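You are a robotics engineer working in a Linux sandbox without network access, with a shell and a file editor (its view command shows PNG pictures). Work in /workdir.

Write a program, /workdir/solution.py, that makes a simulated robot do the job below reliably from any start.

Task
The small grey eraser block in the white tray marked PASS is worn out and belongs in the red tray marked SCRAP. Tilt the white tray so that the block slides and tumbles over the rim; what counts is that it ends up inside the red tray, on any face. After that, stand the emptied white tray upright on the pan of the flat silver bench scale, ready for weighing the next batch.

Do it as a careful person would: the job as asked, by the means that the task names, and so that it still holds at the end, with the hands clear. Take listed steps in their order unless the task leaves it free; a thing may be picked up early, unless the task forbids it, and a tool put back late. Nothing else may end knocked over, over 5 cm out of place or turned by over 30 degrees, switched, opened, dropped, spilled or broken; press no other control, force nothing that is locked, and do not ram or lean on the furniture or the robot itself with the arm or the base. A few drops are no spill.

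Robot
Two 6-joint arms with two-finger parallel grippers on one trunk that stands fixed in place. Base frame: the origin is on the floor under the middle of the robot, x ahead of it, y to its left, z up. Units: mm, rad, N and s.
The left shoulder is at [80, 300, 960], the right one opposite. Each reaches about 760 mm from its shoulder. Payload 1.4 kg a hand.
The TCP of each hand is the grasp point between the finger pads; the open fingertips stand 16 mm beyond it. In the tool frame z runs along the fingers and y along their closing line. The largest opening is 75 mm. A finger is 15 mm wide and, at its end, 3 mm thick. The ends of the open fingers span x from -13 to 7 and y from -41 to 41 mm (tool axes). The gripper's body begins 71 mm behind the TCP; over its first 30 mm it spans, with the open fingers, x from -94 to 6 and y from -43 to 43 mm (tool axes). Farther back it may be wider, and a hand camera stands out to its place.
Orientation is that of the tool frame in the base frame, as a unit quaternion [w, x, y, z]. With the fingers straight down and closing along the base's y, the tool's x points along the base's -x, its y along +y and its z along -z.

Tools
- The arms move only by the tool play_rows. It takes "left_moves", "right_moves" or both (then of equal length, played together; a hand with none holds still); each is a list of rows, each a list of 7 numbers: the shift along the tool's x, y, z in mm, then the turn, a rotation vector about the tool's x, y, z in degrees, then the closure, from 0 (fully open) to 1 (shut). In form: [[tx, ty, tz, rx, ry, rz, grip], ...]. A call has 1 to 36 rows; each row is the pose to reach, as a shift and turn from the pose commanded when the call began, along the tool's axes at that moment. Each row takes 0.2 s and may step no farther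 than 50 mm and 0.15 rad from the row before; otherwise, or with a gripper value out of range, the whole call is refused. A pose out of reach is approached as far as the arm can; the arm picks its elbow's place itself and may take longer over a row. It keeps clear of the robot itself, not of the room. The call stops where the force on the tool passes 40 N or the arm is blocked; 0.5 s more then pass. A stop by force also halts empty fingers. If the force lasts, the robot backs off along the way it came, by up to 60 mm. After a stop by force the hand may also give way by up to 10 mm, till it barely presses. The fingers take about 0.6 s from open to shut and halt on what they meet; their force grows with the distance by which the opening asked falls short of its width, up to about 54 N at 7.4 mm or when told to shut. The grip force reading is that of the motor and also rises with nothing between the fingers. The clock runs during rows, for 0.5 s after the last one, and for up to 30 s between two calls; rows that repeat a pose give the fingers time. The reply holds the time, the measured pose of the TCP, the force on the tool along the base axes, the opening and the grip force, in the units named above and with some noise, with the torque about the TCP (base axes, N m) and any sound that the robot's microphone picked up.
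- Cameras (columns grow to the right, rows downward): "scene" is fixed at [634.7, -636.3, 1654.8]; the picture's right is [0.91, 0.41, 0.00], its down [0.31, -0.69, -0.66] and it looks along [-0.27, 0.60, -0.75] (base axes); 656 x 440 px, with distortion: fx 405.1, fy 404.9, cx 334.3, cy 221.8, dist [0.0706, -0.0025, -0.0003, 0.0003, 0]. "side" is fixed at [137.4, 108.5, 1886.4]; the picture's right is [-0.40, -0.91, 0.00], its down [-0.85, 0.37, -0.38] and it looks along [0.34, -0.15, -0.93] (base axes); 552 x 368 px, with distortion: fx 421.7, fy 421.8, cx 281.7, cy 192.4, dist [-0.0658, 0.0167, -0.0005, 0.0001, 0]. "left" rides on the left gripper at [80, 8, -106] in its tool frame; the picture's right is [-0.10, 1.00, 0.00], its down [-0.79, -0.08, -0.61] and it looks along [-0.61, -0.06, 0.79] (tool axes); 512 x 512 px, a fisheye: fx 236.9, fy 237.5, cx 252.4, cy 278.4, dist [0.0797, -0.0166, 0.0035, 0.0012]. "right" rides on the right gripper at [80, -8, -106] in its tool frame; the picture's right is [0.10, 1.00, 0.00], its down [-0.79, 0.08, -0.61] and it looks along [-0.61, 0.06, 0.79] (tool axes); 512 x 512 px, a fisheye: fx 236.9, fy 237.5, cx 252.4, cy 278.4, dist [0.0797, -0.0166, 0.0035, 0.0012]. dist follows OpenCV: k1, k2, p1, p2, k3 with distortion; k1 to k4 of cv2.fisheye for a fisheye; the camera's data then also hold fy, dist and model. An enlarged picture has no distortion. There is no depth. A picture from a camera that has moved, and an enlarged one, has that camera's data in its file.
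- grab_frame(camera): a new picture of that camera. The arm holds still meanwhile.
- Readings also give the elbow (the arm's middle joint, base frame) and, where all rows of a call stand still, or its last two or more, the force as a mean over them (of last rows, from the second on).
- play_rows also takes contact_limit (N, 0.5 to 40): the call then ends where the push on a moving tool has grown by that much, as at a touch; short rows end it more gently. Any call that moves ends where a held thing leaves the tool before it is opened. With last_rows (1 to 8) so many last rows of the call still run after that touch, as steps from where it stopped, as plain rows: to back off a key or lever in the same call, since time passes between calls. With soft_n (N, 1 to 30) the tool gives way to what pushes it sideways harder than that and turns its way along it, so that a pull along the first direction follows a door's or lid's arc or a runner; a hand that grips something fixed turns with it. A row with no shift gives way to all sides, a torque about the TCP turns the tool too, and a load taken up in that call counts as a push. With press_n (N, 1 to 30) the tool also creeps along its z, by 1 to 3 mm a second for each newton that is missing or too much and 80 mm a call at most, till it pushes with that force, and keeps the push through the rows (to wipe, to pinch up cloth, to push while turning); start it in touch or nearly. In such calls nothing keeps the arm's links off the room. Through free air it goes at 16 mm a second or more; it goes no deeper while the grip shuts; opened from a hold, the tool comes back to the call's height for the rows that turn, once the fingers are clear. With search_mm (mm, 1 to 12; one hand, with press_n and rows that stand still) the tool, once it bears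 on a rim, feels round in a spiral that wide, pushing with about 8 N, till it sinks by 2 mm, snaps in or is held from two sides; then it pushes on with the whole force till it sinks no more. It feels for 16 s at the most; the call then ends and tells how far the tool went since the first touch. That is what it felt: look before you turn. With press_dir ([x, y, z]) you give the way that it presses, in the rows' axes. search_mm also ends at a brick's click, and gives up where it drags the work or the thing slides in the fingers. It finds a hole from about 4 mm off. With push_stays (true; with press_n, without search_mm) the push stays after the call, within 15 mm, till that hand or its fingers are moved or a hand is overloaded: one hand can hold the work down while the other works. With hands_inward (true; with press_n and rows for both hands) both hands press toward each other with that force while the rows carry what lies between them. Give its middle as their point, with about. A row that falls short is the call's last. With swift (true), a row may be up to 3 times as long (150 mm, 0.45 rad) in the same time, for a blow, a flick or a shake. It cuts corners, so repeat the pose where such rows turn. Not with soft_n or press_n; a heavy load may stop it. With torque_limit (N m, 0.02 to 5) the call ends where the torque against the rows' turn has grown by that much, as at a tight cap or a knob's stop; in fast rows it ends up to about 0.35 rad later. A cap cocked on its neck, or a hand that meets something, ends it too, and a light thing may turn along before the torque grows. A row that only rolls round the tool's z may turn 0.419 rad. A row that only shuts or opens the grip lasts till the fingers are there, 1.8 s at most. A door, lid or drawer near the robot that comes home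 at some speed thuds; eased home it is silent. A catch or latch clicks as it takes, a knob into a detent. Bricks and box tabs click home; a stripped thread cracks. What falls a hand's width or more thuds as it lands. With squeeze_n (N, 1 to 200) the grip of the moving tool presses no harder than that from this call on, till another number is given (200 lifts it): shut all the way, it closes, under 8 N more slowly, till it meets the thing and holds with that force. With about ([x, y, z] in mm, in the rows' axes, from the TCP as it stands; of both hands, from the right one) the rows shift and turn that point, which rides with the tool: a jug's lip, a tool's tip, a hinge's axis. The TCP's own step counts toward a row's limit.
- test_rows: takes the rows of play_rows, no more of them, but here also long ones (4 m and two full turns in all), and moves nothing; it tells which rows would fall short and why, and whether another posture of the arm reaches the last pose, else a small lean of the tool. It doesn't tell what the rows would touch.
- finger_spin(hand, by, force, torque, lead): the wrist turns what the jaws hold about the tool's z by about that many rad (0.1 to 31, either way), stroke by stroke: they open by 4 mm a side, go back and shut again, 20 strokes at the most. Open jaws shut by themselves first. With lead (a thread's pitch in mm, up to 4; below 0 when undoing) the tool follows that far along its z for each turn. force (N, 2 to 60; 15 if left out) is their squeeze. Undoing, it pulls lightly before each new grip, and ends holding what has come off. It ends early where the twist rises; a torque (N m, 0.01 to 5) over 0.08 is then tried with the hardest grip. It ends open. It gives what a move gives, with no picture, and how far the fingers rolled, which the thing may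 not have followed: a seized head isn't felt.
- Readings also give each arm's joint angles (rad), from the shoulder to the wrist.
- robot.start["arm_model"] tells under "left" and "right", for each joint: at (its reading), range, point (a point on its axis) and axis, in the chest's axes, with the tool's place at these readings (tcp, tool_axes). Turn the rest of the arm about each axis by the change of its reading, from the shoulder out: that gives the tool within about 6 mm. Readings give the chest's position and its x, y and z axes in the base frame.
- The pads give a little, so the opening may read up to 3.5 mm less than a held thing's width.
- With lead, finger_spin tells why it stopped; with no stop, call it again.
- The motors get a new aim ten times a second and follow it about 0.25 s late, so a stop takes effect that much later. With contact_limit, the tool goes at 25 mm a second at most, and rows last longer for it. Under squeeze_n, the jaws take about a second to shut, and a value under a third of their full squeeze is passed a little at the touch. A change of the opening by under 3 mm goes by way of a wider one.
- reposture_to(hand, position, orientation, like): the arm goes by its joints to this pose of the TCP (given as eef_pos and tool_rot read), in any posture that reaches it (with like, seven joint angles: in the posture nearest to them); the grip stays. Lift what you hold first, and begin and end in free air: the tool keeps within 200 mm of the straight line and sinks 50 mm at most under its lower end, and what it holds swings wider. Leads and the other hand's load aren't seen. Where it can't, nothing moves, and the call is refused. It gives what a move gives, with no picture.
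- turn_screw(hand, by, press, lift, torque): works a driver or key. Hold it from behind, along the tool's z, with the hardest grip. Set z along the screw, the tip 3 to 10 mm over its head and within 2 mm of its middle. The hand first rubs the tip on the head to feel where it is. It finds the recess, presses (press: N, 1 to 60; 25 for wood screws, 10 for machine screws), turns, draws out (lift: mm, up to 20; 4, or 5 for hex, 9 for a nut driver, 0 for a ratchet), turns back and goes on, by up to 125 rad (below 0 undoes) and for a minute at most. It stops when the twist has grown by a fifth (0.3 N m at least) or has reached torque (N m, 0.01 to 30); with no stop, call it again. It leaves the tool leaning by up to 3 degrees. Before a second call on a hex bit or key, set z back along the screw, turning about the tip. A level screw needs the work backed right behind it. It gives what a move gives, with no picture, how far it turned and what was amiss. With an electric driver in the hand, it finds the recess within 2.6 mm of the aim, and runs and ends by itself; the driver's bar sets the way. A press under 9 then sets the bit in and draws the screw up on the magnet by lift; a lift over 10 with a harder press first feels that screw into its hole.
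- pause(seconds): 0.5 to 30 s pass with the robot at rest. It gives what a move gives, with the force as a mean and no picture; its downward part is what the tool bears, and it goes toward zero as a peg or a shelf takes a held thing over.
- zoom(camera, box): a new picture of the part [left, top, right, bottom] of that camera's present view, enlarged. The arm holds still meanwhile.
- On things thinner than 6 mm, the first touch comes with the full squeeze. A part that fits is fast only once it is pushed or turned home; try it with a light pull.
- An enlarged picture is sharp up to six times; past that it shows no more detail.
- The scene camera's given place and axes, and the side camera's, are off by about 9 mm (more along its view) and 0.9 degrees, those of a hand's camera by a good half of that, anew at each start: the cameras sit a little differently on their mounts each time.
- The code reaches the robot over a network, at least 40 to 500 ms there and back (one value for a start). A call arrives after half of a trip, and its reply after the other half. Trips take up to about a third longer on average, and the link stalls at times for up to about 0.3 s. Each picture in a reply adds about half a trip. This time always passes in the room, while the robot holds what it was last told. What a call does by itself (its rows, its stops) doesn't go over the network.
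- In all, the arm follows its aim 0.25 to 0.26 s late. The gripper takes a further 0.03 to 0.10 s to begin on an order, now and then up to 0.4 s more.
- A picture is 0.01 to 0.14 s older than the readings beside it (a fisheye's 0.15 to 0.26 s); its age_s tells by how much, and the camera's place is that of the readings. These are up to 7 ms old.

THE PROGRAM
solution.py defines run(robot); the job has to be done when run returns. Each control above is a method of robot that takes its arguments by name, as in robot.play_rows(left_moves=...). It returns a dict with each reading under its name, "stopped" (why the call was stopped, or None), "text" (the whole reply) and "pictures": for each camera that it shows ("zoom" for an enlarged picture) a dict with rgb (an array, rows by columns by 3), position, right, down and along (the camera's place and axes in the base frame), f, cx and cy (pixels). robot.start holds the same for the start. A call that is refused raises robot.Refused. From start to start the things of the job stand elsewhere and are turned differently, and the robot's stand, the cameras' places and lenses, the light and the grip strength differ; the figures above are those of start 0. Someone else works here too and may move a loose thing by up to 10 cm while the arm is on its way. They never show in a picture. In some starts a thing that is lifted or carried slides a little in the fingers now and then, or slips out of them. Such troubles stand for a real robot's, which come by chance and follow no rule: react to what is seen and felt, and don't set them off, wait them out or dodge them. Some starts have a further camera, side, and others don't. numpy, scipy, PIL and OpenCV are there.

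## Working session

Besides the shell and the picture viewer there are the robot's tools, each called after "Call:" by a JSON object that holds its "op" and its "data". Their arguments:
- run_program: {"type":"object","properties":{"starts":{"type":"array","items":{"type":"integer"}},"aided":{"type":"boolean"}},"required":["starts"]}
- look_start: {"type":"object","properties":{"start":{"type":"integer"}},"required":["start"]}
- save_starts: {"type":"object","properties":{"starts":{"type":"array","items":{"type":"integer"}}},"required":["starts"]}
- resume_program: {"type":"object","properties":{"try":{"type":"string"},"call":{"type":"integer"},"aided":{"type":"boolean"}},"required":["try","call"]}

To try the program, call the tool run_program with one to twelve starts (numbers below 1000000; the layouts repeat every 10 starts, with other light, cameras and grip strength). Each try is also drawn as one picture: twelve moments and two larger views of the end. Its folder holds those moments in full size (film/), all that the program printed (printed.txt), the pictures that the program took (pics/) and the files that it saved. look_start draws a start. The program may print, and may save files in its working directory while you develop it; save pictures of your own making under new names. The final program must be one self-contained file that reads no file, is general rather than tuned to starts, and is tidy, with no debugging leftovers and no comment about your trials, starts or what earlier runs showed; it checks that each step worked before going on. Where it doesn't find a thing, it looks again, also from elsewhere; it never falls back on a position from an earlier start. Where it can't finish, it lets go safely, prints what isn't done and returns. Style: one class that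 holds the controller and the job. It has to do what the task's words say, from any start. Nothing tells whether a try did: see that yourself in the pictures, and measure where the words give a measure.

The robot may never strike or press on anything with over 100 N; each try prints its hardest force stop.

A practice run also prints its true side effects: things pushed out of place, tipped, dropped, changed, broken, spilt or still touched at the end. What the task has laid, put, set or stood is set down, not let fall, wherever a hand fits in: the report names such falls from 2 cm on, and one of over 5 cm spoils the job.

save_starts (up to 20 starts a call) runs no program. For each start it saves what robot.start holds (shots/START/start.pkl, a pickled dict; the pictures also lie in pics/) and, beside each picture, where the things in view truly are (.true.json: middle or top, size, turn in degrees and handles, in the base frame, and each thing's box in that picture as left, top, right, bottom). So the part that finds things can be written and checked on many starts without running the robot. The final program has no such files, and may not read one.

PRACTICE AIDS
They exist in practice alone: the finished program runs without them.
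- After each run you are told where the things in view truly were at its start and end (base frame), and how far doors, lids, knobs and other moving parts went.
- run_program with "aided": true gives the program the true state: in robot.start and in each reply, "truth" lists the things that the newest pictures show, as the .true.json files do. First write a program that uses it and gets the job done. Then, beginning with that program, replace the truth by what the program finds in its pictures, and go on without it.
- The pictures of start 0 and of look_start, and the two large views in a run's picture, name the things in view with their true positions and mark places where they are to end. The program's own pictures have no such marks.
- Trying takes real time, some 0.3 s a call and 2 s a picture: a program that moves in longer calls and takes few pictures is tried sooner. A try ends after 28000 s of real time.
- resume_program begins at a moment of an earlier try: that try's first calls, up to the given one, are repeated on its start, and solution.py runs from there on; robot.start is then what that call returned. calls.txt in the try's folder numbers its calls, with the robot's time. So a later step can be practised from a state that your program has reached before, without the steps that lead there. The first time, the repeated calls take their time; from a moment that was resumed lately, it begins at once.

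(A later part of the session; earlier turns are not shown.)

```bash
cd /workdir && ls && ls dev && cat dev/build.sh && wc -l dev/lib.py dev/plan.py dev/job.py solution.py && cat dev/lib.py
```

```text
dev
pics
runs
shots
solution.py
start0
all.py
base.py
build.sh
clean.py
ctl2.py
ctl3.py
det.py
job.py
kin.py
lib.py
log.py
mont.py
pics.py
plan.py
plan1.py
sum.py
view.py
vis.py
#!/bin/bash
cd /workdir; cat dev/lib.py dev/plan.py dev/job.py > dev/clean.py
if [ "$1" = final ]; then cp dev/clean.py solution.py; else cat dev/clean.py dev/log.py > solution.py; fi
python3 -c "import ast;ast.parse(open('solution.py').read())"; wc -l solution.py
   483 dev/lib.py
    80 dev/plan.py
   481 dev/job.py
  1109 solution.py
  2153 total
"""Tip the eraser block from the white tray into the red one, then stand the white tray on the scale.

Poses are 4x4 matrices in the base frame, lengths are in mm and angles in degrees.
A thing's frame lies in the middle of its underside, with x along its length.
"""
from collections import namedtuple
from contextlib import suppress
from itertools import product
from types import SimpleNamespace

import cv2
import numpy as np
from numpy.linalg import inv, norm
from scipy.ndimage import maximum_filter1d
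from scipy.optimize import least_squares
from scipy.spatial.transform import Rotation

BENCH = 900.0
UP = np.array([0.0, 0.0, 1.0])

# Rounded boxes. `foot` is the inset and the height of the lower edge, `channel` the picture channel that
# shows the outline best, `darker` the weight of edges at which the thing is darker than its background,
# and `sure` the least score at which a sighting by a hand's camera is believed.
Shape = namedtuple('Shape', 'name half height corner foot channel darker sure')
WHITE = Shape('white tray', (75.0, 57.5), 35.0, corner=11.0, foot=(2.0, 1.0), channel='light', darker=0.3, sure=0.3)
RED = Shape('red tray', (75.0, 57.5), 35.0, corner=11.0, foot=(2.0, 1.0), channel='red', darker=0.0, sure=0.45)
SCALE = Shape('scale', (110.0, 85.0), 18.0, corner=20.0, foot=(0.0, 12.5), channel='light', darker=1.0, sure=0.17)
WALL = 3.0
BLOCK = SimpleNamespace(half=(22.0, 22.0), height=38.0)
TARE_BUTTON = np.array([-86.0, -55.0, 19.0])
PAN_MIDDLE = (18.0, 0.0, 18.0)
TRAY_CORNERS = np.array(list(product((-75, 75), (-57.5, 57.5), (0, 35))))

# The most rounds of looking and acting, and the most times that the tray is set on the pan.
ROUNDS, WEIGHINGS = 14, 3
ROW_TIME = 0.2
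HAND_CAMERA = (80.0, 0.0, -106.0)
OPENING = 75.0
AJAR, SHUT = 0.62, 1.0
LOOK_HEIGHT, CARRY_HEIGHT = 70.0, 45.0
CLEAR_HEIGHT = BENCH + 90.0
# Postures of the left arm, mirrored for the right: out of the cameras' way, and for looking around.
PARKED = (15, -132, 102, 70, 0, 0)
LOOKOUTS = ((-12, -110, 80, 75, 0, 0), (50, -125, 95, 75, -40, 0))


# ---------------------------------------------------------------- poses

def turn(axis, angle):
    i, j = {'x': (1, 2), 'y': (2, 0), 'z': (0, 1)}[axis]
    pose = np.zeros(np.shape(angle) + (4, 4)) + np.eye(4)
    pose[..., i, i] = pose[..., j, j] = np.cos(np.radians(angle))
    pose[..., j, i] = np.sin(np.radians(angle))
    pose[..., i, j] = -pose[..., j, i]
    return pose


def shift(x, y, z):
    pose = np.zeros(np.broadcast(x, y, z).shape + (4, 4)) + np.eye(4)
    pose[..., 0, 3], pose[..., 1, 3], pose[..., 2, 3] = x, y, z
    return pose


def raised(pose, height):
    return shift(0, 0, height) @ pose


def to_vector(pose):
    """Shift and rotation vector of a pose."""
    spin = Rotation.from_matrix(pose[..., :3, :3]).as_rotvec()
    return np.concatenate([pose[..., :3, 3], np.degrees(spin)], -1)


def from_vector(vector):
    pose = shift(*vector[:3])
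    pose[:3, :3] = Rotation.from_rotvec(np.radians(vector[3:])).as_matrix()
    return pose


def yaw_of(pose):
    return np.degrees(np.arctan2(pose[1, 0], pose[0, 0]))


def upright(pose, level):
    return shift(pose[0, 3], pose[1, 3], level) @ turn('z', yaw_of(pose))


def aligned(pose, like):
    """The pose, or the same turned end for end, whichever points as `like` does."""
    return pose @ turn('z', 180 * (pose[:3, 0] @ like[:3, 0] < 0))


def apply(pose, points):
    return np.asarray(points) @ pose[:3, :3].T + pose[:3, 3]


def unit(vectors):
    return vectors / (norm(vectors, axis=-1, keepdims=True) + 1e-9)


def distance(pose, other):
    return norm(pose[:3, 3] - other[:3, 3])


def along_ray(eye, point, height):
    """Where the line of sight through a point has that height."""
    return eye + (point - eye) * (height - eye[2]) / (point[2] - eye[2])


def grid(xs, ys, z):
    return np.stack(np.broadcast_arrays(xs[:, None], ys[None], z), -1)


# ---------------------------------------------------------------- kinematics
# Joints: azimuth, shoulder, elbow, wrist pitch, wrist swing, roll. `arm.offset` is what the
# true angles differ by from those that the motors report.

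def arm_geometry(model, chest):
    used = [i for i, axis in enumerate(model['axis']) if np.any(axis)]
    points, axes = np.array(model['point'])[used] + chest, np.array(model['axis'])[used]
    tool = shift(*(np.array(model['tcp']) + chest))
    tool[:3, :3] = Rotation.from_matrix(np.array(model['tool_axes']).T).as_matrix()
    wrist = points[5] + axes[5] * ((points[4] - points[5]) @ axes[5])
    links = [norm(points[1, :2] - points[0, :2]), norm(points[2] - points[1]),
             norm(points[3] - points[2]), norm(wrist - points[3])]
    arm = SimpleNamespace(base=np.array([*points[0, :2], points[1, 2]]), links=links,
                          hand=-apply(inv(tool), wrist), offset=np.zeros(6))
    joints = joints_for(arm, tool)
    frame = turn('z', joints[0]) @ turn('y', joints[1:4].sum())
    sense = np.sign(np.sum(axes * [UP, *[frame[:3, 1]] * 3, frame[:3, 2], tool[:3, 2]], 1))
    travel = np.degrees(np.array(model['range']) - np.array(model['at'])[:, None])[used]
    arm.low, arm.high = np.sort(joints[:, None] + sense[:, None] * travel).T + [[1.0], [-1.0]]
    arm.low[2] = 12.0
    return arm


def joints_for(arm, pose):
    """Joint angles for tool poses; NaN where the arm is too short."""
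    neck, upper, fore, link = arm.links
    axes = pose[..., :3, :3]
    wrist = pose[..., :3, 3] - axes @ arm.hand - arm.base
    azimuth = np.arctan2(wrist[..., 1], wrist[..., 0])
    axes = turn('z', -np.degrees(azimuth))[..., :3, :3] @ axes
    pitch = np.arctan2(-axes[..., 2, 2], axes[..., 0, 2])
    swing = np.arcsin(np.clip(axes[..., 1, 2], -1, 1))
    roll = np.arctan2(axes[..., 1, 0], axes[..., 1, 1])
    out = np.hypot(wrist[..., 0], wrist[..., 1]) - neck - link * np.cos(pitch)
    rise = wrist[..., 2] + link * np.sin(pitch)
    with np.errstate(invalid='ignore'):
        elbow = np.arccos((out ** 2 + rise ** 2 - upper ** 2 - fore ** 2) / (2 * upper * fore))
    shoulder = -np.arctan2(rise, out) - np.arctan2(fore * np.sin(elbow), upper + fore * np.cos(elbow))
    angles = np.stack([azimuth, shoulder, elbow, pitch - shoulder - elbow, swing, roll], -1)
    return np.degrees(angles) - arm.offset


def chain(arm, joints):
    """Frames at the shoulder, the elbow, the two wrist joints and the tool."""
    angles = np.moveaxis(joints + arm.offset, -1, 0)
    frames = [shift(*arm.base)]
    for axis, angle, length in zip('zyyy', angles, arm.links):
        frames.append(frames[-1] @ turn(axis, angle) @ shift(length, 0, 0))
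    hand = turn('z', angles[4]) @ turn('x', angles[5]) @ turn('y', 90) @ shift(*arm.hand)
    return frames[1:] + [frames[-1] @ hand]


def tool_pose(arm, joints):
    return chain(arm, joints)[-1]


def with_offset(arm, offset):
    return SimpleNamespace(**{**vars(arm), 'offset': offset})


def margin(arm, joints):
    """Degrees left to the nearest joint limit; a nearly straight elbow counts as one."""
    room = np.minimum(joints - arm.low - [0, 0, 10, 0, 0, 0], arm.high - joints).min(-1)
    return np.nan_to_num(room, nan=-40.0)


def nearest_joints(arm, pose, near):
    """Joint angles within the limits, giving up some orientation if need be."""
    joints = joints_for(arm, pose)
    if np.all((joints >= arm.low) & (joints <= arm.high)):
        return joints
    miss = least_squares(lambda q: to_vector(inv(pose) @ tool_pose(arm, q)),
                         np.clip(near, arm.low + 0.1, arm.high - 0.1), bounds=(arm.low, arm.high))
    if norm(miss.fun[:3]) > 8 or norm(miss.fun[3:]) > 12:
        raise RuntimeError('a pose is out of reach')
    return miss.x


def joint_offsets(arm, sightings):
    """Offsets with which the things that the hand has seen stand upright at their known levels."""
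    joints, in_tool, levels = map(np.array, zip(*sightings))

    def misfit(offset):
        things = tool_pose(with_offset(arm, offset), joints) @ in_tool
        return np.r_[(things[:, 2, 3] - levels) / 3, things[:, :2, 2].ravel() / 0.02,
                     offset / [1.0, 1.5, 1.5, 3.0, 3.0, 3.0]]
    return least_squares(misfit, arm.offset, loss='soft_l1').x


def gripper_spheres(tool, gap):
    """Spheres (x, y, z, radius) that cover a gripper."""
    finger = ((-1, 2, 10, 7), (-6, 5, -4, 11), (-12, 9, -22, 17), (-14, 12, -46, 22),
              (-35, 6, -28, 18), (-50, 8, -46, 24), (-80, 8, -54, 14))
    parts = [(-44, 0, -122, 36)]
    for side in (-1, 1):
        parts += [(x, side * (gap / 2 + y), z, radius) for x, y, z, radius in finger]
        parts += [(x, side * y, -72, 22) for x in (-14, -44, -74) for y in (12, 36)]
    parts = np.array(parts, float)
    return np.c_[apply(tool, parts[:, :3]), parts[:, 3]]


def arm_spheres(arm, joints, gap):
    *frames, tool = chain(arm, joints)
    wrist_motor = [*apply(frames[-1], (0, 0, 68)), 46]
    knots = [[*frame[:3, 3], 48] for frame in frames] + [wrist_motor]
    return np.vstack([*(np.linspace(a, b, 6) for a, b in zip(knots, knots[1:])), gripper_spheres(tool, gap)])


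def tray_spheres(pose):
    centres = apply(pose, grid(np.linspace(-58, 58, 6), np.linspace(-41, 41, 5), 17.5).reshape(-1, 3))
    return np.c_[centres, np.full(len(centres), 25.0)]


# ---------------------------------------------------------------- pictures

def make_view(picture, correction, blockers):
    """A picture with its corrected camera pose, its channels and the spheres that may hide things."""
    camera = shift(*picture['position'])
    camera[:3, :3] = np.transpose([picture[axis] for axis in ('right', 'down', 'along')])
    camera = correction @ camera
    r, g, b = cv2.split(cv2.GaussianBlur(picture['rgb'].astype(np.float32), (0, 0), 0.7))
    return dict(picture, camera=camera, eye=camera[:3, 3], blockers=blockers, r=r, g=g, b=b,
                light=np.log(g + 0.25 * r + 0.5 * b + 15), red=(r - 2 * g + b) / 200)


def with_blockers(view, spheres):
    return dict(view, blockers=np.vstack([view['blockers'], spheres]))


def project(view, points):
    """Pixel columns and rows; far outside the picture for points beyond the lens's field."""
    x, y, z = np.moveaxis(apply(inv(view['camera']), points), -1, 0)
    across = np.hypot(x, y) + 1e-9
    angle = np.arctan2(across, z)
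    dist = view.get('dist')
    if view.get('model') == 'fisheye':
        gain = angle * np.polyval([*dist[::-1], 1], angle ** 2) / across
    else:
        gain = 1 / np.maximum(z, 1)
        if dist is not None:
            gain = gain * np.polyval([dist[4], dist[1], dist[0], 1], (across * gain) ** 2)
    pixels = np.stack([view['f'] * x * gain + view['cx'], view.get('fy', view['f']) * y * gain + view['cy']], -1)
    return np.where(angle[..., None] < 1.1, pixels, -1e4).astype(np.float32)


def sample(view, channel, points):
    """A channel's values at points in the room; NaN outside the picture."""
    pixels = project(view, points).reshape(-1, points.shape[-2], 2)
    values = cv2.remap(view[channel], pixels, None, cv2.INTER_LINEAR, borderValue=np.nan)
    return values.reshape(points.shape[:-1])


def hidden(view, points):
    rays = points - view['eye']
    centres, radii = view['blockers'][:, :3] - view['eye'], view['blockers'][:, 3]
    along = unit(rays) @ centres.T
    struck = np.sum(centres ** 2, 1) - along ** 2 < radii ** 2
    return np.any(struck & (along > 0) & (along < norm(rays, axis=-1)[..., None] + 0.3 * radii), -1)


def seen(view, channel, points):
    """Like sample, and NaN too where the robot or its load is in the way."""
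    return np.where(hidden(view, points), np.nan, sample(view, channel, points))


def typical(values):
    values = values[np.isfinite(values)]
    return np.median(values) if len(values) > 3 else np.nan


def circle():
    angles = np.linspace(0, 2 * np.pi, 16, endpoint=False)
    return np.stack([np.cos(angles), np.sin(angles), 0 * angles], 1)


def perimeter(shape, step=5.0):
    """Points round a shape's footprint, with their outward normals."""
    points, normals = [], []
    for side in range(4):
        a, b = np.roll(shape.half, side) - shape.corner
        count, bends = int(2 * b / step), max(4, int(1.6 * shape.corner / step))
        along = np.r_[(np.arange(count) + 0.5) / count * 2 * b - b, [b] * bends]
        bend = np.r_[[0.0] * count, (np.arange(bends) + 0.5) / bends * 90]
        frames = turn('z', 90 * side) @ shift(a, along, 0) @ turn('z', bend) @ shift(shape.corner, 0, 0)
        points.append(frames[:, :3, 3])
        normals.append(frames[:, :3, 0])
    return np.vstack(points), np.vstack(normals)


def ring(shape, pose, outset):
    """Points at the height of a shape's top, that far outside its edge."""
    points, normals = perimeter(shape)
    return apply(pose, points + outset * normals + shape.height * UP)


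def share_shown(view, shape, pose):
    return np.isfinite(seen(view, shape.channel, ring(shape, pose, 0))).mean()


def outline(shape, pose, eye):
    """The edges that show from the eye: points, tangents, and directions across them into the thing."""
    points, out = perimeter(shape)
    eye = apply(inv(pose), eye)
    tangents, ups = np.cross(UP, out), np.tile(UP, (len(points), 1))
    top, foot = points + shape.height * UP, points - shape.foot[0] * out + shape.foot[1] * UP
    rise = unit(top - foot)
    facing = np.sum(np.cross(tangents, rise) * (eye - top), 1) > 0
    above, below = eye[2] > shape.height, eye[2] < 0
    edges = [(top, tangents, -out if above else -ups, facing != above),
             (foot, tangents, -out if below else ups, facing != below)]
    if above and shape is WHITE:
        edges.append((top - WALL * out, tangents, out, np.ones(len(points), bool)))
    if above and shape is not RED:
        edges.append((top, tangents, -out, facing))
    for height in np.arange(4, shape.height - shape.foot[1] - 1, 4):
        wall = foot + height * rise
        edges.append(((wall + np.roll(wall, 1, 0)) / 2, rise, -out, facing != np.roll(facing, 1)))
    points, tangents, inward = (np.vstack([edge[i][edge[3]] for edge in edges]) for i in range(3))
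    across = unit(np.cross(points - eye, tangents))
    across *= np.where(np.sum(across * inward, 1) < 0, -1, 1)[:, None]
    return apply(pose, points), tangents @ pose[:3, :3].T, across @ pose[:3, :3].T


def edge_profiles(view, shape, pose, offsets):
    """For each visible outline point, how strong an edge the picture has at each offset across it."""
    points, tangents, across = outline(shape, pose, view['eye'])
    visible = np.isfinite(seen(view, shape.channel, points))
    points, tangents, across = points[visible], tangents[visible], across[visible]
    if len(points) < 12:
        return points, across, None
    step = offsets[1] - offsets[0]
    pixel = np.median(norm(points - view['eye'], axis=1)) / view['f']
    span = max(1, round(max(0.6, pixel) / step))
    offsets = offsets[0] + np.arange(-span, len(offsets) + span) * step
    lines = points[:, None] + offsets[:, None] * across[:, None]
    values = np.mean([sample(view, shape.channel, lines + t * tangents[:, None]) for t in (-1.7, 0, 1.7)], 0)
    slope = np.nan_to_num(values[:, 2 * span:] - values[:, :-2 * span])
    strength = 0
    for sign, weight in ((1, 1.0), (-1, shape.darker)):
        rise = np.maximum(sign * slope, 0)
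        peak = rise >= maximum_filter1d(rise, 2 * span + 1, axis=1)
        strength = strength + weight * peak * rise ** 2 / (rise ** 2 + 0.01)
    return points, across, strength


def apparent_shares(points, across, eye):
    """Weights that count an edge in the picture once, however many outline points fall on it."""
    rays, distances = unit(points - eye), norm(points - eye, axis=1)
    overlap = np.exp((rays @ rays.T - 1) * (distances[:, None] / 2.0) ** 2)
    return 1 / np.sum(overlap * (across @ across.T > 0), 1)


def fit(view, shape, guess, pivot, doubt, reach):
    """Fit a shape's outline to a picture; return the pose and the share of the outline borne out.

    `doubt` is the expected error of the guess along and about the axes of `pivot`,
    `reach` the greatest distance at which edges are looked for.
    """
    random = np.random.default_rng(0)

    def pose_at(state):
        return pivot @ from_vector(state * doubt) @ inv(pivot) @ guess

    def align(state, reach, blurs, starts):
        """The distinct best matches near a state, as (score, support, state)."""
        offsets = np.linspace(-reach, reach, 97)
        points, across, strength = edge_profiles(view, shape, pose_at(state), offsets)
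        if strength is None:
            return [(-np.inf, 0.0, state)]
        shares = apparent_shares(points, across, view['eye'])
        levers = np.cross(points - apply(pivot, state[:3] * doubt[:3]), across) * np.radians(1)
        slopes = np.hstack([across @ pivot[:3, :3], levers @ pivot[:3, :3]]) * doubt
        steps = 1.5 * random.standard_normal((starts, 6)) * (np.arange(starts) > 0)[:, None]
        steps /= np.maximum(1, np.sqrt(np.mean((steps @ slopes.T) ** 2, 1)) / (0.5 * reach))[:, None]

        def look_up(table):
            columns = np.rint((steps @ slopes.T / reach + 1) * 48).astype(int)
            return table[np.arange(len(table)), np.clip(columns, 0, 96)] * (np.abs(columns - 48) <= 48)

        for blur in blurs:
            kernel = np.exp(-0.5 * ((offsets[:, None] - offsets) / blur) ** 2)
            mass = strength @ kernel
            pull = (strength * offsets) @ kernel / (mass + 1e-9)
            trust = shares[:, None] * mass / (mass + 0.3) / (4 * blur ** 2)
            for _ in range(4):
                weights = look_up(trust)
                normal = (slopes.T * weights[:, None]) @ slopes + np.eye(6)
                steps = np.linalg.solve(normal, ((weights * look_up(pull)) @ slopes - state)[..., None])[..., 0]
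        support = look_up(np.minimum(mass, 1)) @ shares
        scores = support - 0.18 * shares.sum() - 0.6 * np.sum((state + steps) ** 2, 1)
        matches, open_starts = [], np.ones(starts, bool)
        while open_starts.any() and len(matches) < 8:
            best = np.argmax(np.where(open_starts, scores, -np.inf))
            matches.append((scores[best], support[best] / shares.sum(), state + steps[best]))
            open_starts &= np.mean(((steps - steps[best]) @ slopes.T) ** 2, 1) > (0.12 * reach) ** 2
        return matches

    rough = align(np.zeros(6), reach, (0.12 * reach, 0.08 * reach, 0.05 * reach, 0.03 * reach + 0.5), 300)
    fine = []
    for state in [np.zeros(6)] + [match[2] for match in rough]:
        state = align(state, 9.0, (2.0, 1.3, 0.8), 20)[0][2]
        fine += align(state, 5.0, (0.8, 0.6), 1)
    _, support, state = max(fine, key=lambda match: match[0])
    return pose_at(state), support


def candidates(view, shape, count=6, cell=3.0):
    """Upright poses on the bench at which the picture's edges best match the shape's top."""
    xs, ys = np.arange(150, 950, cell), np.arange(-750, 750, cell)
    down, right = np.gradient(sample(view, shape.channel, grid(xs, ys, BENCH + shape.height)))
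    edges = np.nan_to_num(down + 1j * right)
    edges = edges ** 2 / (np.abs(edges) ** 2 + 0.03 ** 2)
    edges = [cv2.GaussianBlur(part.astype(np.float32), (0, 0), 0.8) for part in (edges.real, edges.imag)]
    points, normals = (part @ [1, 1j, 0] for part in perimeter(shape, cell))
    radius = int(np.abs(points).max() / cell) + 2
    yaws, scores = np.arange(0, 180, 3), []
    for spin in np.exp(1j * np.radians(yaws)):
        cells = np.round(points * spin / cell) + radius * (1 + 1j)
        kernel = np.zeros((2 * radius + 1,) * 2, np.complex64)
        np.add.at(kernel, (cells.real.astype(int), cells.imag.astype(int)), (normals * spin) ** 2)
        scores.append(sum(cv2.filter2D(part, -1, weights.copy(), borderType=cv2.BORDER_CONSTANT)
                          for part, weights in zip(edges, (kernel.real, kernel.imag))))
    best, best_yaw = np.max(scores, 0), yaws[np.argmax(scores, 0)]
    for _ in range(count):
        i, j = np.unravel_index(best.argmax(), best.shape)
        yield shift(xs[i], ys[j], BENCH) @ turn('z', best_yaw[i, j])
        best[max(0, i - 16):i + 17, max(0, j - 16):j + 17] = -np.inf


def likeness(view, shape, pose):
    """How much a fitted pose looks like the thing in colour and marks, from 0 to 1."""
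    redness = typical(seen(view, 'red', ring(shape, pose, -8)))
    if shape is RED:
        score = (redness - 0.5) / 0.25
    elif shape is WHITE:
        rim = seen(view, 'light', ring(shape, pose, -1.5)) - sample(view, 'light', ring(shape, pose, 7))
        score = min(typical(rim) / 0.24, (0.7 - redness) / 0.15)
    else:
        face, button = (seen(view, 'light', apply(pose, TARE_BUTTON + r * circle())) for r in (14, 6.5))
        score = np.percentile(face - button, 25) / 0.25
    return float(np.clip(np.nan_to_num(score, nan=0.45), 0, 1))


def recognise(view, shape, guess, pivot, doubt, reach):
    """Fit a thing, either end first; return its pose and how sure the find is."""
    pose, support = fit(view, shape, guess, pivot, doubt, reach)
    pose = max(pose, pose @ turn('z', 180), key=lambda end: likeness(view, shape, end)) if shape is SCALE else pose
    return pose, support * likeness(view, shape, pose)


def block_in(view, tray):
    """Where in a tray the block lies, in the tray's frame, or None: only the block has sharp edges there."""
    points = grid(np.arange(-66, 67, 2.0), np.arange(-48, 49, 2.0), WHITE.height)
    colours = np.stack([seen(view, channel, apply(tray, points)) for channel in 'rgb'])
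    slopes = norm(np.hypot(*np.gradient(colours, axis=(1, 2))), axis=0) / typical(colours.max(0))
    edges = points[np.nan_to_num(slopes) > 0.09]
    if len(edges) < 220:
        return None
    middle, eye = np.percentile(edges, (3, 97), axis=0).mean(0), apply(inv(tray), view['eye'])
    return along_ray(eye, middle, BLOCK.height / 2)[:2]


def block_sideways(view, tray):
    """How far aside the block lies in the held, tilted tray, where it shows as a dark band over the near rim."""
    eye = apply(inv(tray), view['eye'])
    rim = eye[2] + (WHITE.height - eye[2]) * (eye[0] - 12) / (eye[0] + WHITE.half[0])
    ys = np.sign(eye[1]) * np.arange(-62, 55.0)
    light = sample(view, 'light', apply(tray, grid(np.array([12.0]), ys, (max(rim, 20) + 37) / 2)))[0]
    contrasts = np.nan_to_num([light[i:i + 5].mean() - np.percentile(light[i + 9:i + 47], 85) for i in range(68)])
    return ys[contrasts.argmax() + 29] if contrasts.max() > 0.2 else None
```

```bash
cd /workdir && cat dev/plan.py
```

```text
# ---------------------------------------------------------------- planning

# Stages of the pour: tilt, how far the low rim lies ahead of the place's middle, and the height of
# the tray's lowest corner. The wrist can't lift a level tray high, so it is first tilted over its
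# own place, but only so far that the wall holds the block back whichever face it lies on.
TILT_OVER_PLACE = ((0, 75, 30), (10, 57, 30), (20, 38, 30), (30, 20, 30), (40, 20, 32), (50, 20, 46), (62, 20, 70))
TILT_OVER_RED = ((62, -45, 77), (77, -45, 77), (92, -45, 76), (104, -45, 68), (112, -45, 62), (120, -45, 60))
# Pinches as (inset, lean); leaning farther reaches farther, but brings the hand's camera down to the bench.
POUR_PINCH = (33, 40)
CARRY_PINCHES = ((50, 10), (50, 20), (50, 30), (50, 40), (33, 40), (33, 45))


def grasp_pose(quarter, side, inset, lean):
    """The tool's pose in the tray's frame when it pinches a wall that far from its near end."""
    length, width = np.roll(WHITE.half, quarter)
    return turn('z', 90 * quarter) @ shift(inset - length, side * (width - WALL / 2), 26) @ turn('y', 180 - lean)


def tilt_path(arm, start, grasp, legs, block_y=0.0):
    """Best joint angles for the stages of the legs, given as (place, stages), and their cost.

    The tray may yaw and roll to keep the wrist off its limits; dynamic programming picks how.
    """
    tray = tool_pose(arm, start) @ inv(grasp)
    heading = yaw_of(tray @ turn('z', 90)) - 90
    yaws, rolls = (a.ravel() for a in np.meshgrid(heading + np.arange(-72, 73, 4), np.arange(-28, 29, 4)))
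    forward = turn('z', yaws)[:, :2, 0]
    layers, links, cost = [start[None]], [], np.zeros(1)
    for place, stages in legs:
        for tilt, ahead, height in stages:
            poses = turn('z', yaws) @ turn('x', rolls) @ turn('y', tilt)
            poses[:, :2, 3] = place[:2, 3] + ahead * forward - (poses[:, :3, :3] @ [75, block_y, 35])[:, :2]
            poses[:, 2, 3] = BENCH + height - (poses[:, 2, :3] @ TRAY_CORNERS.T).min(1)
            joints = joints_for(arm, poses @ grasp)
            room = margin(arm, joints)
            own = np.maximum(8 - room, 0) ** 2 + 20 * np.minimum(room, 0) ** 2
            own += rolls ** 2 * (0.1 if 40 < tilt < 100 else 0.3)
            joints = np.nan_to_num(joints)
            totals = cost + 0.03 * np.sum((joints[:, None] - layers[-1]) ** 2, -1)
            layers.append(joints)
            links.append(totals.argmin(1))
            cost = totals.min(1) + own
    path, index = [], cost.argmin()
    for joints, link in zip(layers[:0:-1], links[::-1]):
        path.insert(0, joints[index])
        index = link[index]
    return np.array(path), cost.min()


def carry_poses(start, goal):
    """Tray poses from above the start to above the goal."""
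    way = np.linspace(0, 1, 5)
    spin = (yaw_of(goal) - yaw_of(start) + 180) % 360 - 180
    x, y = np.linspace(start[:2, 3], goal[:2, 3], len(way)).T
    return shift(x, y, BENCH + CARRY_HEIGHT) @ turn('z', yaw_of(start) + way * spin)


def pan_pose(scale):
    """Where the tray is to stand: in the middle of the pan, lengthwise across the scale."""
    return scale @ shift(*PAN_MIDDLE) @ turn('z', 90)


def covers(shape, pose, points, outset=0.0):
    return np.all(np.abs(apply(inv(pose), points)[..., :2]) < np.add(shape.half, outset), -1)


def intrusion(tool, obstacles):
    """How far the opened gripper or its camera would reach into any of the (shape, pose) boxes."""
    spheres = np.vstack([gripper_spheres(tool, OPENING * (1 - AJAR)), [*apply(tool, HAND_CAMERA), 26]])
    depths = [0.0]
    for shape, pose in obstacles:
        outside = np.abs(apply(inv(pose), spheres[:, :3])) - (*shape.half, shape.height)
        depths.append(np.max(spheres[:, 3] - norm(np.maximum(outside, 0), axis=1)))
    return max(depths)


def holds_wall(gap):
    return 0.7 < gap < 7.0
```

```bash
cd /workdir && cat dev/job.py
```

```text
# ---------------------------------------------------------------- the job

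class TrayJob:
    """Works in rounds: look at the bench, take the step that is due, and after any trouble look again."""

    def __init__(self, robot):
        self.robot = robot
        self.troubles = (RuntimeError, ValueError, robot.Refused)
        chest = np.array(robot.start['chest position'])
        self.arms = {hand: arm_geometry(robot.start['arm_model'][hand], chest) for hand in ('left', 'right')}
        self.fixed_cameras = [name for name in ('scene', 'side') if name in robot.start['pictures']]
        self.reported, self.joints, self.gap = {}, {}, {}
        self.note(robot.start)
        self.aim = dict(self.joints)
        self.closure = {hand: 0.0 for hand in self.arms}
        self.sightings = {hand: [] for hand in self.arms}
        self.camera_errors = {camera: [] for camera in (*self.fixed_cameras, *self.arms)}
        self.found, self.grasps_tried = {}, []
        self.load = None
        self.poured = self.set_on_pan = False
        self.weighings = 0

    # ------------------------------------------------------------ moving

    def note(self, reply):
        self.pictures = {}
        for hand, arm in self.arms.items():
            pose = shift(*reply[f'{hand}_eef_pos'])
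            pose[:3, :3] = Rotation.from_quat(np.roll(reply[f'{hand}_tool_rot'], -1)).as_matrix()
            self.reported[hand] = pose
            self.joints[hand] = joints_for(with_offset(arm, 0), pose)
            self.gap[hand] = reply[f'{hand}_finger_gap']

    def tool(self, hand):
        return tool_pose(self.arms[hand], self.joints[hand])

    def move(self, hand, path, speed=150.0, spin=28.0, dwell=0):
        """Drive the joints through the path, at most that many mm and degrees a second."""
        arm = with_offset(self.arms[hand], 0)
        steps = [self.aim[hand]]
        for joints in path:
            joints = nearest_joints(arm, tool_pose(arm, joints), joints)
            poses = tool_pose(arm, np.linspace(steps[-1], joints, 21))
            rates = norm(to_vector(inv(poses[:-1]) @ poses[1:]).reshape(20, 2, 3), axis=2).max(0) * 20
            count = int(max(rates / [speed, spin]) / ROW_TIME) + 1
            steps += list(np.linspace(steps[-1], joints, count + 1)[1:])
        steps = np.array(steps[1:] + steps[-1:] * dwell)
        for batch in np.split(steps, range(36, len(steps), 36)):
            rows = to_vector(inv(tool_pose(arm, self.aim[hand])) @ tool_pose(arm, batch))
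            reply = self.robot.play_rows(**{f'{hand}_moves': [[*row, self.closure[hand]] for row in rows.tolist()]})
            self.note(reply)
            self.aim[hand] = batch[-1]
            if reply['stopped']:
                self.aim[hand] = self.joints[hand]
                raise RuntimeError(reply['stopped'])
            if distance(self.reported[hand], tool_pose(arm, batch[-1])) > 45:
                raise RuntimeError(f'the {hand} hand did not arrive')
            if self.load and not holds_wall(self.gap[self.load.hand]):
                raise RuntimeError('the tray has left the fingers')

    def move_tool(self, hand, poses, **pace):
        self.move(hand, self.joint_path(hand, poses), **pace)

    def joint_path(self, hand, poses):
        path = [self.aim[hand]]
        for pose in poses:
            path.append(nearest_joints(self.arms[hand], pose, path[-1]))
        return path[1:]

    def settle(self, hand, pose, tries=3, speed=50.0):
        """Go to a pose nearby, making up for what the soft joints trail behind their aim."""
        goal = nearest_joints(self.arms[hand], pose, self.joints[hand])
        for _ in range(tries):
            self.move(hand, [self.aim[hand] + goal - self.joints[hand]], speed=speed)
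            if distance(self.tool(hand), pose) < 2.5:
                break

    def set_fingers(self, hand, closure):
        self.closure[hand] = closure
        self.move(hand, [self.aim[hand]], dwell=2)

    def park(self, hand, posture=PARKED):
        """Rise clear of the things on the bench, then take the posture."""
        tool = self.tool(hand)
        for height in np.arange(CLEAR_HEIGHT, tool[2, 3], -12):
            with suppress(RuntimeError):
                self.settle(hand, raised(tool, height - tool[2, 3]), tries=1, speed=80.0)
                break
        posture = np.multiply(posture, [1 if hand == 'left' else -1, 1, 1, 1, 1, 1])
        if np.abs(self.aim[hand] - posture).max() > 0.1:
            self.move(hand, [posture])

    # ------------------------------------------------------------ looking

    def look(self, camera, box=None):
        if box is not None:
            picture = self.robot.zoom(camera=camera, box=box.ravel().tolist())['pictures']['zoom']
        else:
            if camera not in self.pictures:
                self.pictures[camera] = self.robot.grab_frame(camera=camera)['pictures'][camera]
            picture = self.pictures[camera]
        correction = self.tool(camera) @ inv(self.reported[camera]) if camera in self.arms else np.eye(4)
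        blockers = [arm_spheres(arm, self.joints[hand], self.gap[hand]) for hand, arm in self.arms.items()]
        return make_view(picture, correction, np.vstack(blockers))

    def look_past_load(self, camera, box=None):
        view = self.look(camera, box)
        if not self.load:
            return view
        return with_blockers(view, tray_spheres(self.tool(self.load.hand) @ inv(self.load.grasp)))

    def bias(self, camera):
        """The shift that sets a camera's findings right: its latest error, kept near the usual one."""
        errors = self.camera_errors[camera] or [np.zeros(2)]
        usual = np.median(errors, 0)
        return shift(*np.clip(errors[-1], usual - 15, usual + 15), 0)

    def apparent_place(self, shape):
        """Where the camera that found a thing puts it, given that it stands on the bench or the scale."""
        found = self.found[shape]
        level = self.level_under(shape, self.bias(found.camera) @ found.fitted)
        x, y, _ = along_ray(found.view['eye'], apply(found.fitted, shape.height * UP), level + shape.height)
        return shift(x, y, level) @ turn('z', yaw_of(found.fitted))

    def place_of(self, shape):
        found = self.found[shape]
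        return self.bias(found.camera) @ self.apparent_place(shape) if found.sighted is None else found.sighted

    def holds_block(self, tray):
        return tray in self.found and self.found[tray].block is not None

    def level_under(self, shape, pose):
        on_scale = shape is WHITE and SCALE in self.found and covers(SCALE, self.place_of(SCALE), pose[:3, 3])
        return BENCH + SCALE.height * on_scale

    def find(self, camera, shape, last_seen=None):
        """Search a whole picture for a thing and confirm it in an enlargement; None if it isn't there."""
        view = self.look(camera)
        tilt = 1.0 if camera in self.fixed_cameras else 3.0
        doubt = np.array([8, 8, 12, tilt, tilt, 4])
        matches = [recognise(view, shape, guess, guess, doubt, 16) for guess in candidates(view, shape)]
        guesses = [] if last_seen is None else [inv(self.bias(camera)) @ last_seen]
        guesses += [pose for pose, score in sorted(matches, key=lambda match: -match[1])[:3] if score > 0.04]
        found, best = None, 0.42
        for guess in guesses:
            pixels = project(view, ring(shape, guess, 35))
            box = np.clip([pixels.min(0), pixels.max(0)], 0, view['light'].shape[::-1]).astype(int)
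            if np.any(box[1] - box[0] < 20):
                continue
            close = self.look(camera, box)
            pose, score = recognise(close, shape, guess, guess, doubt, 22)
            if score > best:
                best, block = score, None if shape is SCALE else block_in(close, pose)
                found = SimpleNamespace(camera=camera, view=view, box=box, fitted=pose, sighted=None, block=block)
            if score > 0.6:
                break
        return found

    def survey(self):
        """Find the scale, both trays and the block; for what isn't seen, use the hands' cameras too."""
        last_seen = {shape: self.place_of(shape) for shape in self.found}
        self.found = {}
        for posture in (PARKED, *LOOKOUTS):
            for hand in self.arms:
                self.park(hand, posture)
            for camera in self.fixed_cameras + list(self.arms) * (posture is not PARKED):
                for shape in (SCALE, RED, WHITE):
                    if shape not in self.found or (shape is not SCALE and not self.block_seen()):
                        found = self.find(camera, shape, last_seen.get(shape))
                        if found and (shape not in self.found or found.block is not None):
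                            self.found[shape] = found
                if len(self.found) == 3 and self.block_seen():
                    return
        for hand in self.arms:
            self.park(hand)
        missing = [shape.name for shape in (SCALE, RED, WHITE) if shape not in self.found]
        if missing:
            raise RuntimeError('not found: ' + ', '.join(missing))

    def block_seen(self):
        return self.holds_block(RED) or self.holds_block(WHITE)

    def sight(self, hand, shape, guess):
        """A thing's pose by the hand's camera, or None.

        The guess stands unless the picture fits clearly better farther off. Each sighting calibrates
        the arm, and tells the error of the camera that had found the thing.
        """
        arm, tool, view = self.arms[hand], self.tool(hand), self.look_past_load(hand)
        wrist = shift(*apply(tool, -arm.hand))
        pose, score = recognise(view, shape, guess, wrist, np.repeat((4, 1.5), 3), 20)
        wider = [recognise(view, shape, shift(*step, 0) @ guess, wrist, np.repeat((16, 3.5), 3), 58)
                 for step in product((-50, 0, 50) if share_shown(view, shape, guess) > 0.55 else (0,), repeat=2)]
        pose, score = max([(pose, score + 0.04), *wider], key=lambda match: match[1])
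        if score < shape.sure:
            return None
        in_tool = inv(tool) @ aligned(pose, guess)
        self.sightings[hand].append((self.joints[hand], in_tool, self.level_under(shape, pose)))
        arm.offset = joint_offsets(arm, self.sightings[hand])
        pose, found, apparent = self.tool(hand) @ in_tool, self.found[shape], self.apparent_place(shape)
        if found.sighted is None and found.camera in self.fixed_cameras and distance(pose, apparent) < 60:
            self.camera_errors[found.camera].append(pose[:2, 3] - apparent[:2, 3])
        found.sighted = pose
        return pose

    def sight_tray(self, hand, guess):
        tray = self.sight(hand, WHITE, guess)
        if tray is None:
            raise RuntimeError('the white tray is not where it was')
        return tray

    def has_moved(self, shape):
        """Whether the fixed camera that found the thing now looks in vain for its outline there."""
        found = self.found[shape]
        view = self.look_past_load(found.camera, found.box)
        _, support = fit(view, shape, found.fitted, found.fitted, np.full(6, 0.3), 5)
        return support < 0.3 and share_shown(view, shape, found.fitted) > 0.4

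    def sight_goal(self, shape):
        """Where the red tray or the scale is. The loaded hand sees too little of the scale to be asked alone."""
        found = self.found[shape]
        doubtful = self.sight(self.load.hand, shape, self.place_of(shape)) is None or shape is SCALE
        if found.camera in self.arms and found.sighted is None:
            raise RuntimeError(f'the {shape.name} is not in view')
        if found.camera in self.fixed_cameras and doubtful and self.has_moved(shape):
            raise RuntimeError(f'the {shape.name} was moved')
        return self.place_of(shape)

    def check_load(self):
        """Measure how the tray sits in the fingers."""
        tool = self.tool(self.load.hand)
        pose, support = fit(self.look(self.load.hand), WHITE, tool @ inv(self.load.grasp), tool,
                            np.array([6, 2, 6, 1.2, 2.8, 1.2]), 28)
        if support < 0.28:
            raise RuntimeError('the tray does not sit in the fingers as it should')
        self.load.grasp = inv(pose) @ tool

    # ------------------------------------------------------------ handling the white tray

    def pick(self, hand, tray, grasp):
        """Pinch a wall of the tray and lift it."""
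        self.grasps_tried.append(tray @ grasp)
        self.closure[hand], self.set_on_pan = AJAR, False
        self.move_tool(hand, [raised(tray, LOOK_HEIGHT) @ grasp])
        expected = self.sight_tray(hand, tray)
        self.settle(hand, expected @ shift(0, 0, 38) @ grasp)
        tray = self.sight_tray(hand, expected)
        if distance(tray, expected) > 15:
            raise RuntimeError('the white tray was moved')
        self.settle(hand, tray @ grasp)
        if distance(self.tool(hand), tray @ grasp) > 11:
            raise RuntimeError("the fingers did not get down to the tray's wall")
        self.set_fingers(hand, SHUT)
        if not holds_wall(self.gap[hand]):
            raise RuntimeError("the fingers missed the tray's wall")
        self.load = SimpleNamespace(hand=hand, grasp=grasp, place=tray, block_y=0.0, trail=[])
        self.settle(hand, raised(tray, 30) @ grasp, tries=1)
        self.load.trail.append(self.aim[hand])
        self.check_load()

    def follow(self, path):
        """Move the loaded arm, keeping the way back."""
        self.load.trail += list(path)
        self.move(self.load.hand, path, speed=100.0, spin=20.0)

    def go_back(self):
        hand, trail = self.load.hand, self.load.trail
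        if trail:
            nearest = norm(trail - self.aim[hand], axis=1).argmin()
            self.move(hand, trail[nearest::-1], speed=110.0, spin=22.0)

    def put(self, place):
        """Stand the held tray on the place, let go and leave."""
        self.move_tool(self.load.hand, [raised(place, 26) @ self.load.grasp], speed=60.0)
        self.check_load()
        self.lower(place)

    def lower(self, place):
        hand, grasp = self.load.hand, self.load.grasp
        self.settle(hand, raised(place, 12) @ grasp)
        self.settle(hand, raised(place, -2) @ grasp, tries=2, speed=30.0)
        self.load, self.found[WHITE].sighted = None, place
        self.set_fingers(hand, AJAR)
        self.park(hand)

    def take_aim(self):
        """Measure the tilted tray and the block in it; return where the red tray is."""
        self.check_load()
        load = self.load
        block_y = block_sideways(self.look(load.hand), self.tool(load.hand) @ inv(load.grasp))
        load.block_y = load.block_y if block_y is None else block_y
        return self.sight_goal(RED)

    def tilt_over(self, *legs):
        arm = self.arms[self.load.hand]
        path, _ = tilt_path(arm, self.aim[self.load.hand], self.load.grasp, legs, self.load.block_y)
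        if margin(arm, path).min() < -8:
            raise RuntimeError('the red tray is out of reach')
        return path

    def close_in(self, stages, count):
        """Take the first few of the stages over the red tray, and anew if that then proves to stand elsewhere."""
        for _ in range(3):
            red = self.place_of(RED)
            self.follow(self.tilt_over((red, stages))[:count])
            if distance(self.take_aim(), red) < 20:
                return
        raise RuntimeError('the red tray keeps moving')

    def pour(self, hand, tray, grasp):
        """Tip the block into the red tray and stand the white one back."""
        self.pick(hand, tray, grasp)
        arm, place = self.arms[hand], self.load.place
        path = self.tilt_over((place, TILT_OVER_PLACE), (self.place_of(RED), TILT_OVER_RED))
        self.follow(path[:len(TILT_OVER_PLACE)])
        self.take_aim()
        self.close_in(TILT_OVER_RED, 1)
        self.close_in(TILT_OVER_RED[1:], 2)

        path = self.tilt_over((self.place_of(RED), TILT_OVER_RED[3:]))
        brink = tool_pose(arm, path[0])
        self.settle(hand, brink, tries=2)
        path = path[[1, 2, 2]] + self.aim[hand] - self.joints[hand]
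        path[-1, 4] = np.copysign(arm.high[4], path[-1, 4])
        self.poured = True
        self.move(hand, path, spin=8.0, dwell=4)
        self.move_tool(hand, [raised(brink, 20)])
        self.go_back()
        self.put(place)

    def carry(self, goal):
        """Carry the tray level to above the goal, making up for the arm's sag."""
        hand, poses = self.load.hand, carry_poses(self.load.place, goal) @ self.load.grasp
        self.settle(hand, poses[0], tries=2)
        self.follow(np.array(self.joint_path(hand, poses)) + self.aim[hand] - self.joints[hand])

    def relocate(self, hand, tray, grasp, goal):
        """Stand the tray elsewhere on the bench."""
        self.pick(hand, tray, grasp)
        goal = shift(*(self.load.place[:2, 3] - tray[:2, 3]), 0) @ goal
        self.carry(goal)
        self.put(goal)

    def weigh(self, hand, tray, grasp, goal):
        """Stand the tray on the scale's pan."""
        self.pick(hand, tray, grasp)
        self.carry(aligned(pan_pose(self.place_of(SCALE)), goal))
        self.check_load()
        self.put(aligned(pan_pose(self.sight_goal(SCALE)), goal))
        self.set_on_pan, self.weighings = True, self.weighings + 1

    # ------------------------------------------------------------ choosing how

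    def hindrance(self, tray, tool):
        """A cost for what is in the gripper's way; infinite for a grasp that was tried twice."""
        tried = sum(distance(tool, other) < 25 and norm(to_vector(inv(tool) @ other)[3:]) < 8
                    for other in self.grasps_tried)
        obstacles = [(shape, self.place_of(shape)) for shape in (RED, SCALE)]
        if self.holds_block(WHITE):
            obstacles.append((BLOCK, tray @ shift(*self.found[WHITE].block, 0)))
        depth = intrusion(tool, obstacles)
        return depth if depth < 9 and tried < 2 else np.inf

    def plan_pour(self, tray, least_margin):
        """Hand, tray frame with x to the pouring end, and grasp; None if no arm can do it from there."""
        plans = []
        for (hand, arm), spin, side in product(self.arms.items(), (0, 180), (1, -1)):
            start, grasp = tray @ turn('z', spin), grasp_pose(0, side, *POUR_PINCH)
            joints = joints_for(arm, raised(start, [0, 30, LOOK_HEIGHT]) @ grasp)
            if margin(arm, joints).min() > least_margin:
                legs = [(start, TILT_OVER_PLACE), (self.place_of(RED), TILT_OVER_RED)]
                path, cost = tilt_path(arm, joints[1], grasp, legs)
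                cost += 20 * self.hindrance(tray, start @ grasp)
                if margin(arm, path).min() > least_margin / 2 - 4 and cost < np.inf:
                    plans.append((cost, hand, start, grasp))
        return min(plans, key=lambda plan: plan[0])[1:] if plans else None

    def plan_carry(self, tray, goal, least_margin):
        """Hand, tray, grasp and goal for moving the tray level; None if no arm can."""
        plans = []
        for end in (goal, goal @ turn('z', 180)):
            poses = np.array([tray, raised(tray, LOOK_HEIGHT), *carry_poses(tray, end), end, raised(end, 45)])
            for (hand, arm), quarter, side, pinch in product(self.arms.items(), range(4), (1, -1), CARRY_PINCHES):
                grasp = grasp_pose(quarter, side, *pinch)
                room = margin(arm, joints_for(arm, poses @ grasp)).min()
                if room > least_margin:
                    cost = 3 * CARRY_PINCHES.index(pinch) - 5 * (quarter % 2) - min(room, 12)
                    cost += 2 * (self.hindrance(tray, tray @ grasp) + self.hindrance(end, end @ grasp))
                    plans += [(cost, hand, tray, grasp, end)] if cost < np.inf else []
        return min(plans, key=lambda plan: plan[0])[1:] if plans else None

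    def plan_weighing(self, tray, least_margin):
        return self.plan_carry(tray, pan_pose(self.place_of(SCALE)), least_margin)

    def free_places(self):
        """Bare places on the bench near the white tray, the nearest first."""
        found, tray = self.found[WHITE], upright(self.place_of(WHITE), BENCH)
        view, unbias = with_blockers(found.view, tray_spheres(found.fitted)), inv(self.bias(found.camera))
        footprint = grid(np.arange(-84, 85, 4.0), np.arange(-66, 67, 4.0), 0.0)
        steps = product(range(-60, 61, 20), range(-160, 161, 20), range(-90, 90, 15))
        for dx, dy, spin in sorted(steps, key=lambda step: norm(step)):
            place = shift(dx, dy, 0) @ tray @ turn('z', spin)
            points = apply(place, footprint)
            if not any(covers(shape, self.place_of(shape), points, 15).any() for shape in (RED, SCALE)):
                edges = np.hypot(*np.gradient(seen(view, 'light', apply(unbias, points))))
                if np.sum(np.nan_to_num(edges)[~covers(WHITE, tray, points, 28)] > 0.09) < 10:
                    yield place

    # ------------------------------------------------------------ the steps

    def take_step(self, planner, step):
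        """Take the step from where the tray stands, or else move the tray to where an arm can take it.

        Returns False if neither is possible.
        """
        tray = self.place_of(WHITE)
        for least_margin in (4, -3):
            plan = planner(tray, least_margin)
            if plan:
                step(*plan)
                return True
            for place in self.free_places():
                plan = planner(place, least_margin + 9) and self.plan_carry(tray, place, least_margin)
                if plan:
                    self.relocate(*plan)
                    return True
            self.grasps_tried.clear()
        print('Trouble: no arm reaches far enough.')
        return False

    def tray_emptied(self):
        return self.poured and (self.holds_block(RED) or not self.holds_block(WHITE))

    def tray_on_pan(self):
        """Whether the tray was set on the pan and stands in its middle, judged by one camera if possible."""
        if not self.set_on_pan or WHITE not in self.found or SCALE not in self.found:
            return False
        for shape, other in ((SCALE, WHITE), (WHITE, SCALE)):
            camera = self.found[other].camera
            if self.found[shape].camera != camera:
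                self.found[shape] = self.find(camera, shape, self.place_of(shape)) or self.found[shape]
        pan = pan_pose(self.place_of(SCALE))
        x, y, *_, yaw = to_vector(inv(pan) @ aligned(self.place_of(WHITE), pan))
        return abs(x) < 15 and abs(y) < 25 and abs(yaw) < 15

    def recover(self):
        """Stand a held tray back where it was, and take the hands clear."""
        if self.load and holds_wall(self.gap[self.load.hand]):
            with suppress(*self.troubles):
                self.go_back()
            with suppress(*self.troubles):
                self.lower(self.load.place)
        self.load = None
        for hand in self.arms:
            with suppress(*self.troubles):
                if self.closure[hand] == SHUT:
                    self.set_fingers(hand, AJAR)
                self.park(hand)

    def run(self):
        for _ in range(ROUNDS):
            try:
                self.survey()
                if self.tray_emptied() and (self.tray_on_pan() or self.weighings == WEIGHINGS):
                    break
                step = (self.plan_weighing, self.weigh) if self.tray_emptied() else (self.plan_pour, self.pour)
                if not self.take_step(*step):
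                    break
            except self.troubles as trouble:
                print(f'Trouble: {trouble}.')
                self.recover()
        checks = {'the block is not seen in the red tray': self.holds_block(RED),
                  'the white tray is not on the scale': self.tray_on_pan()}
        undone = [what for what, done in checks.items() if not done]
        print(f"Not done: {'; '.join(undone)}." if undone else 'Done.')


def run(robot):
    TrayJob(robot).run()
```

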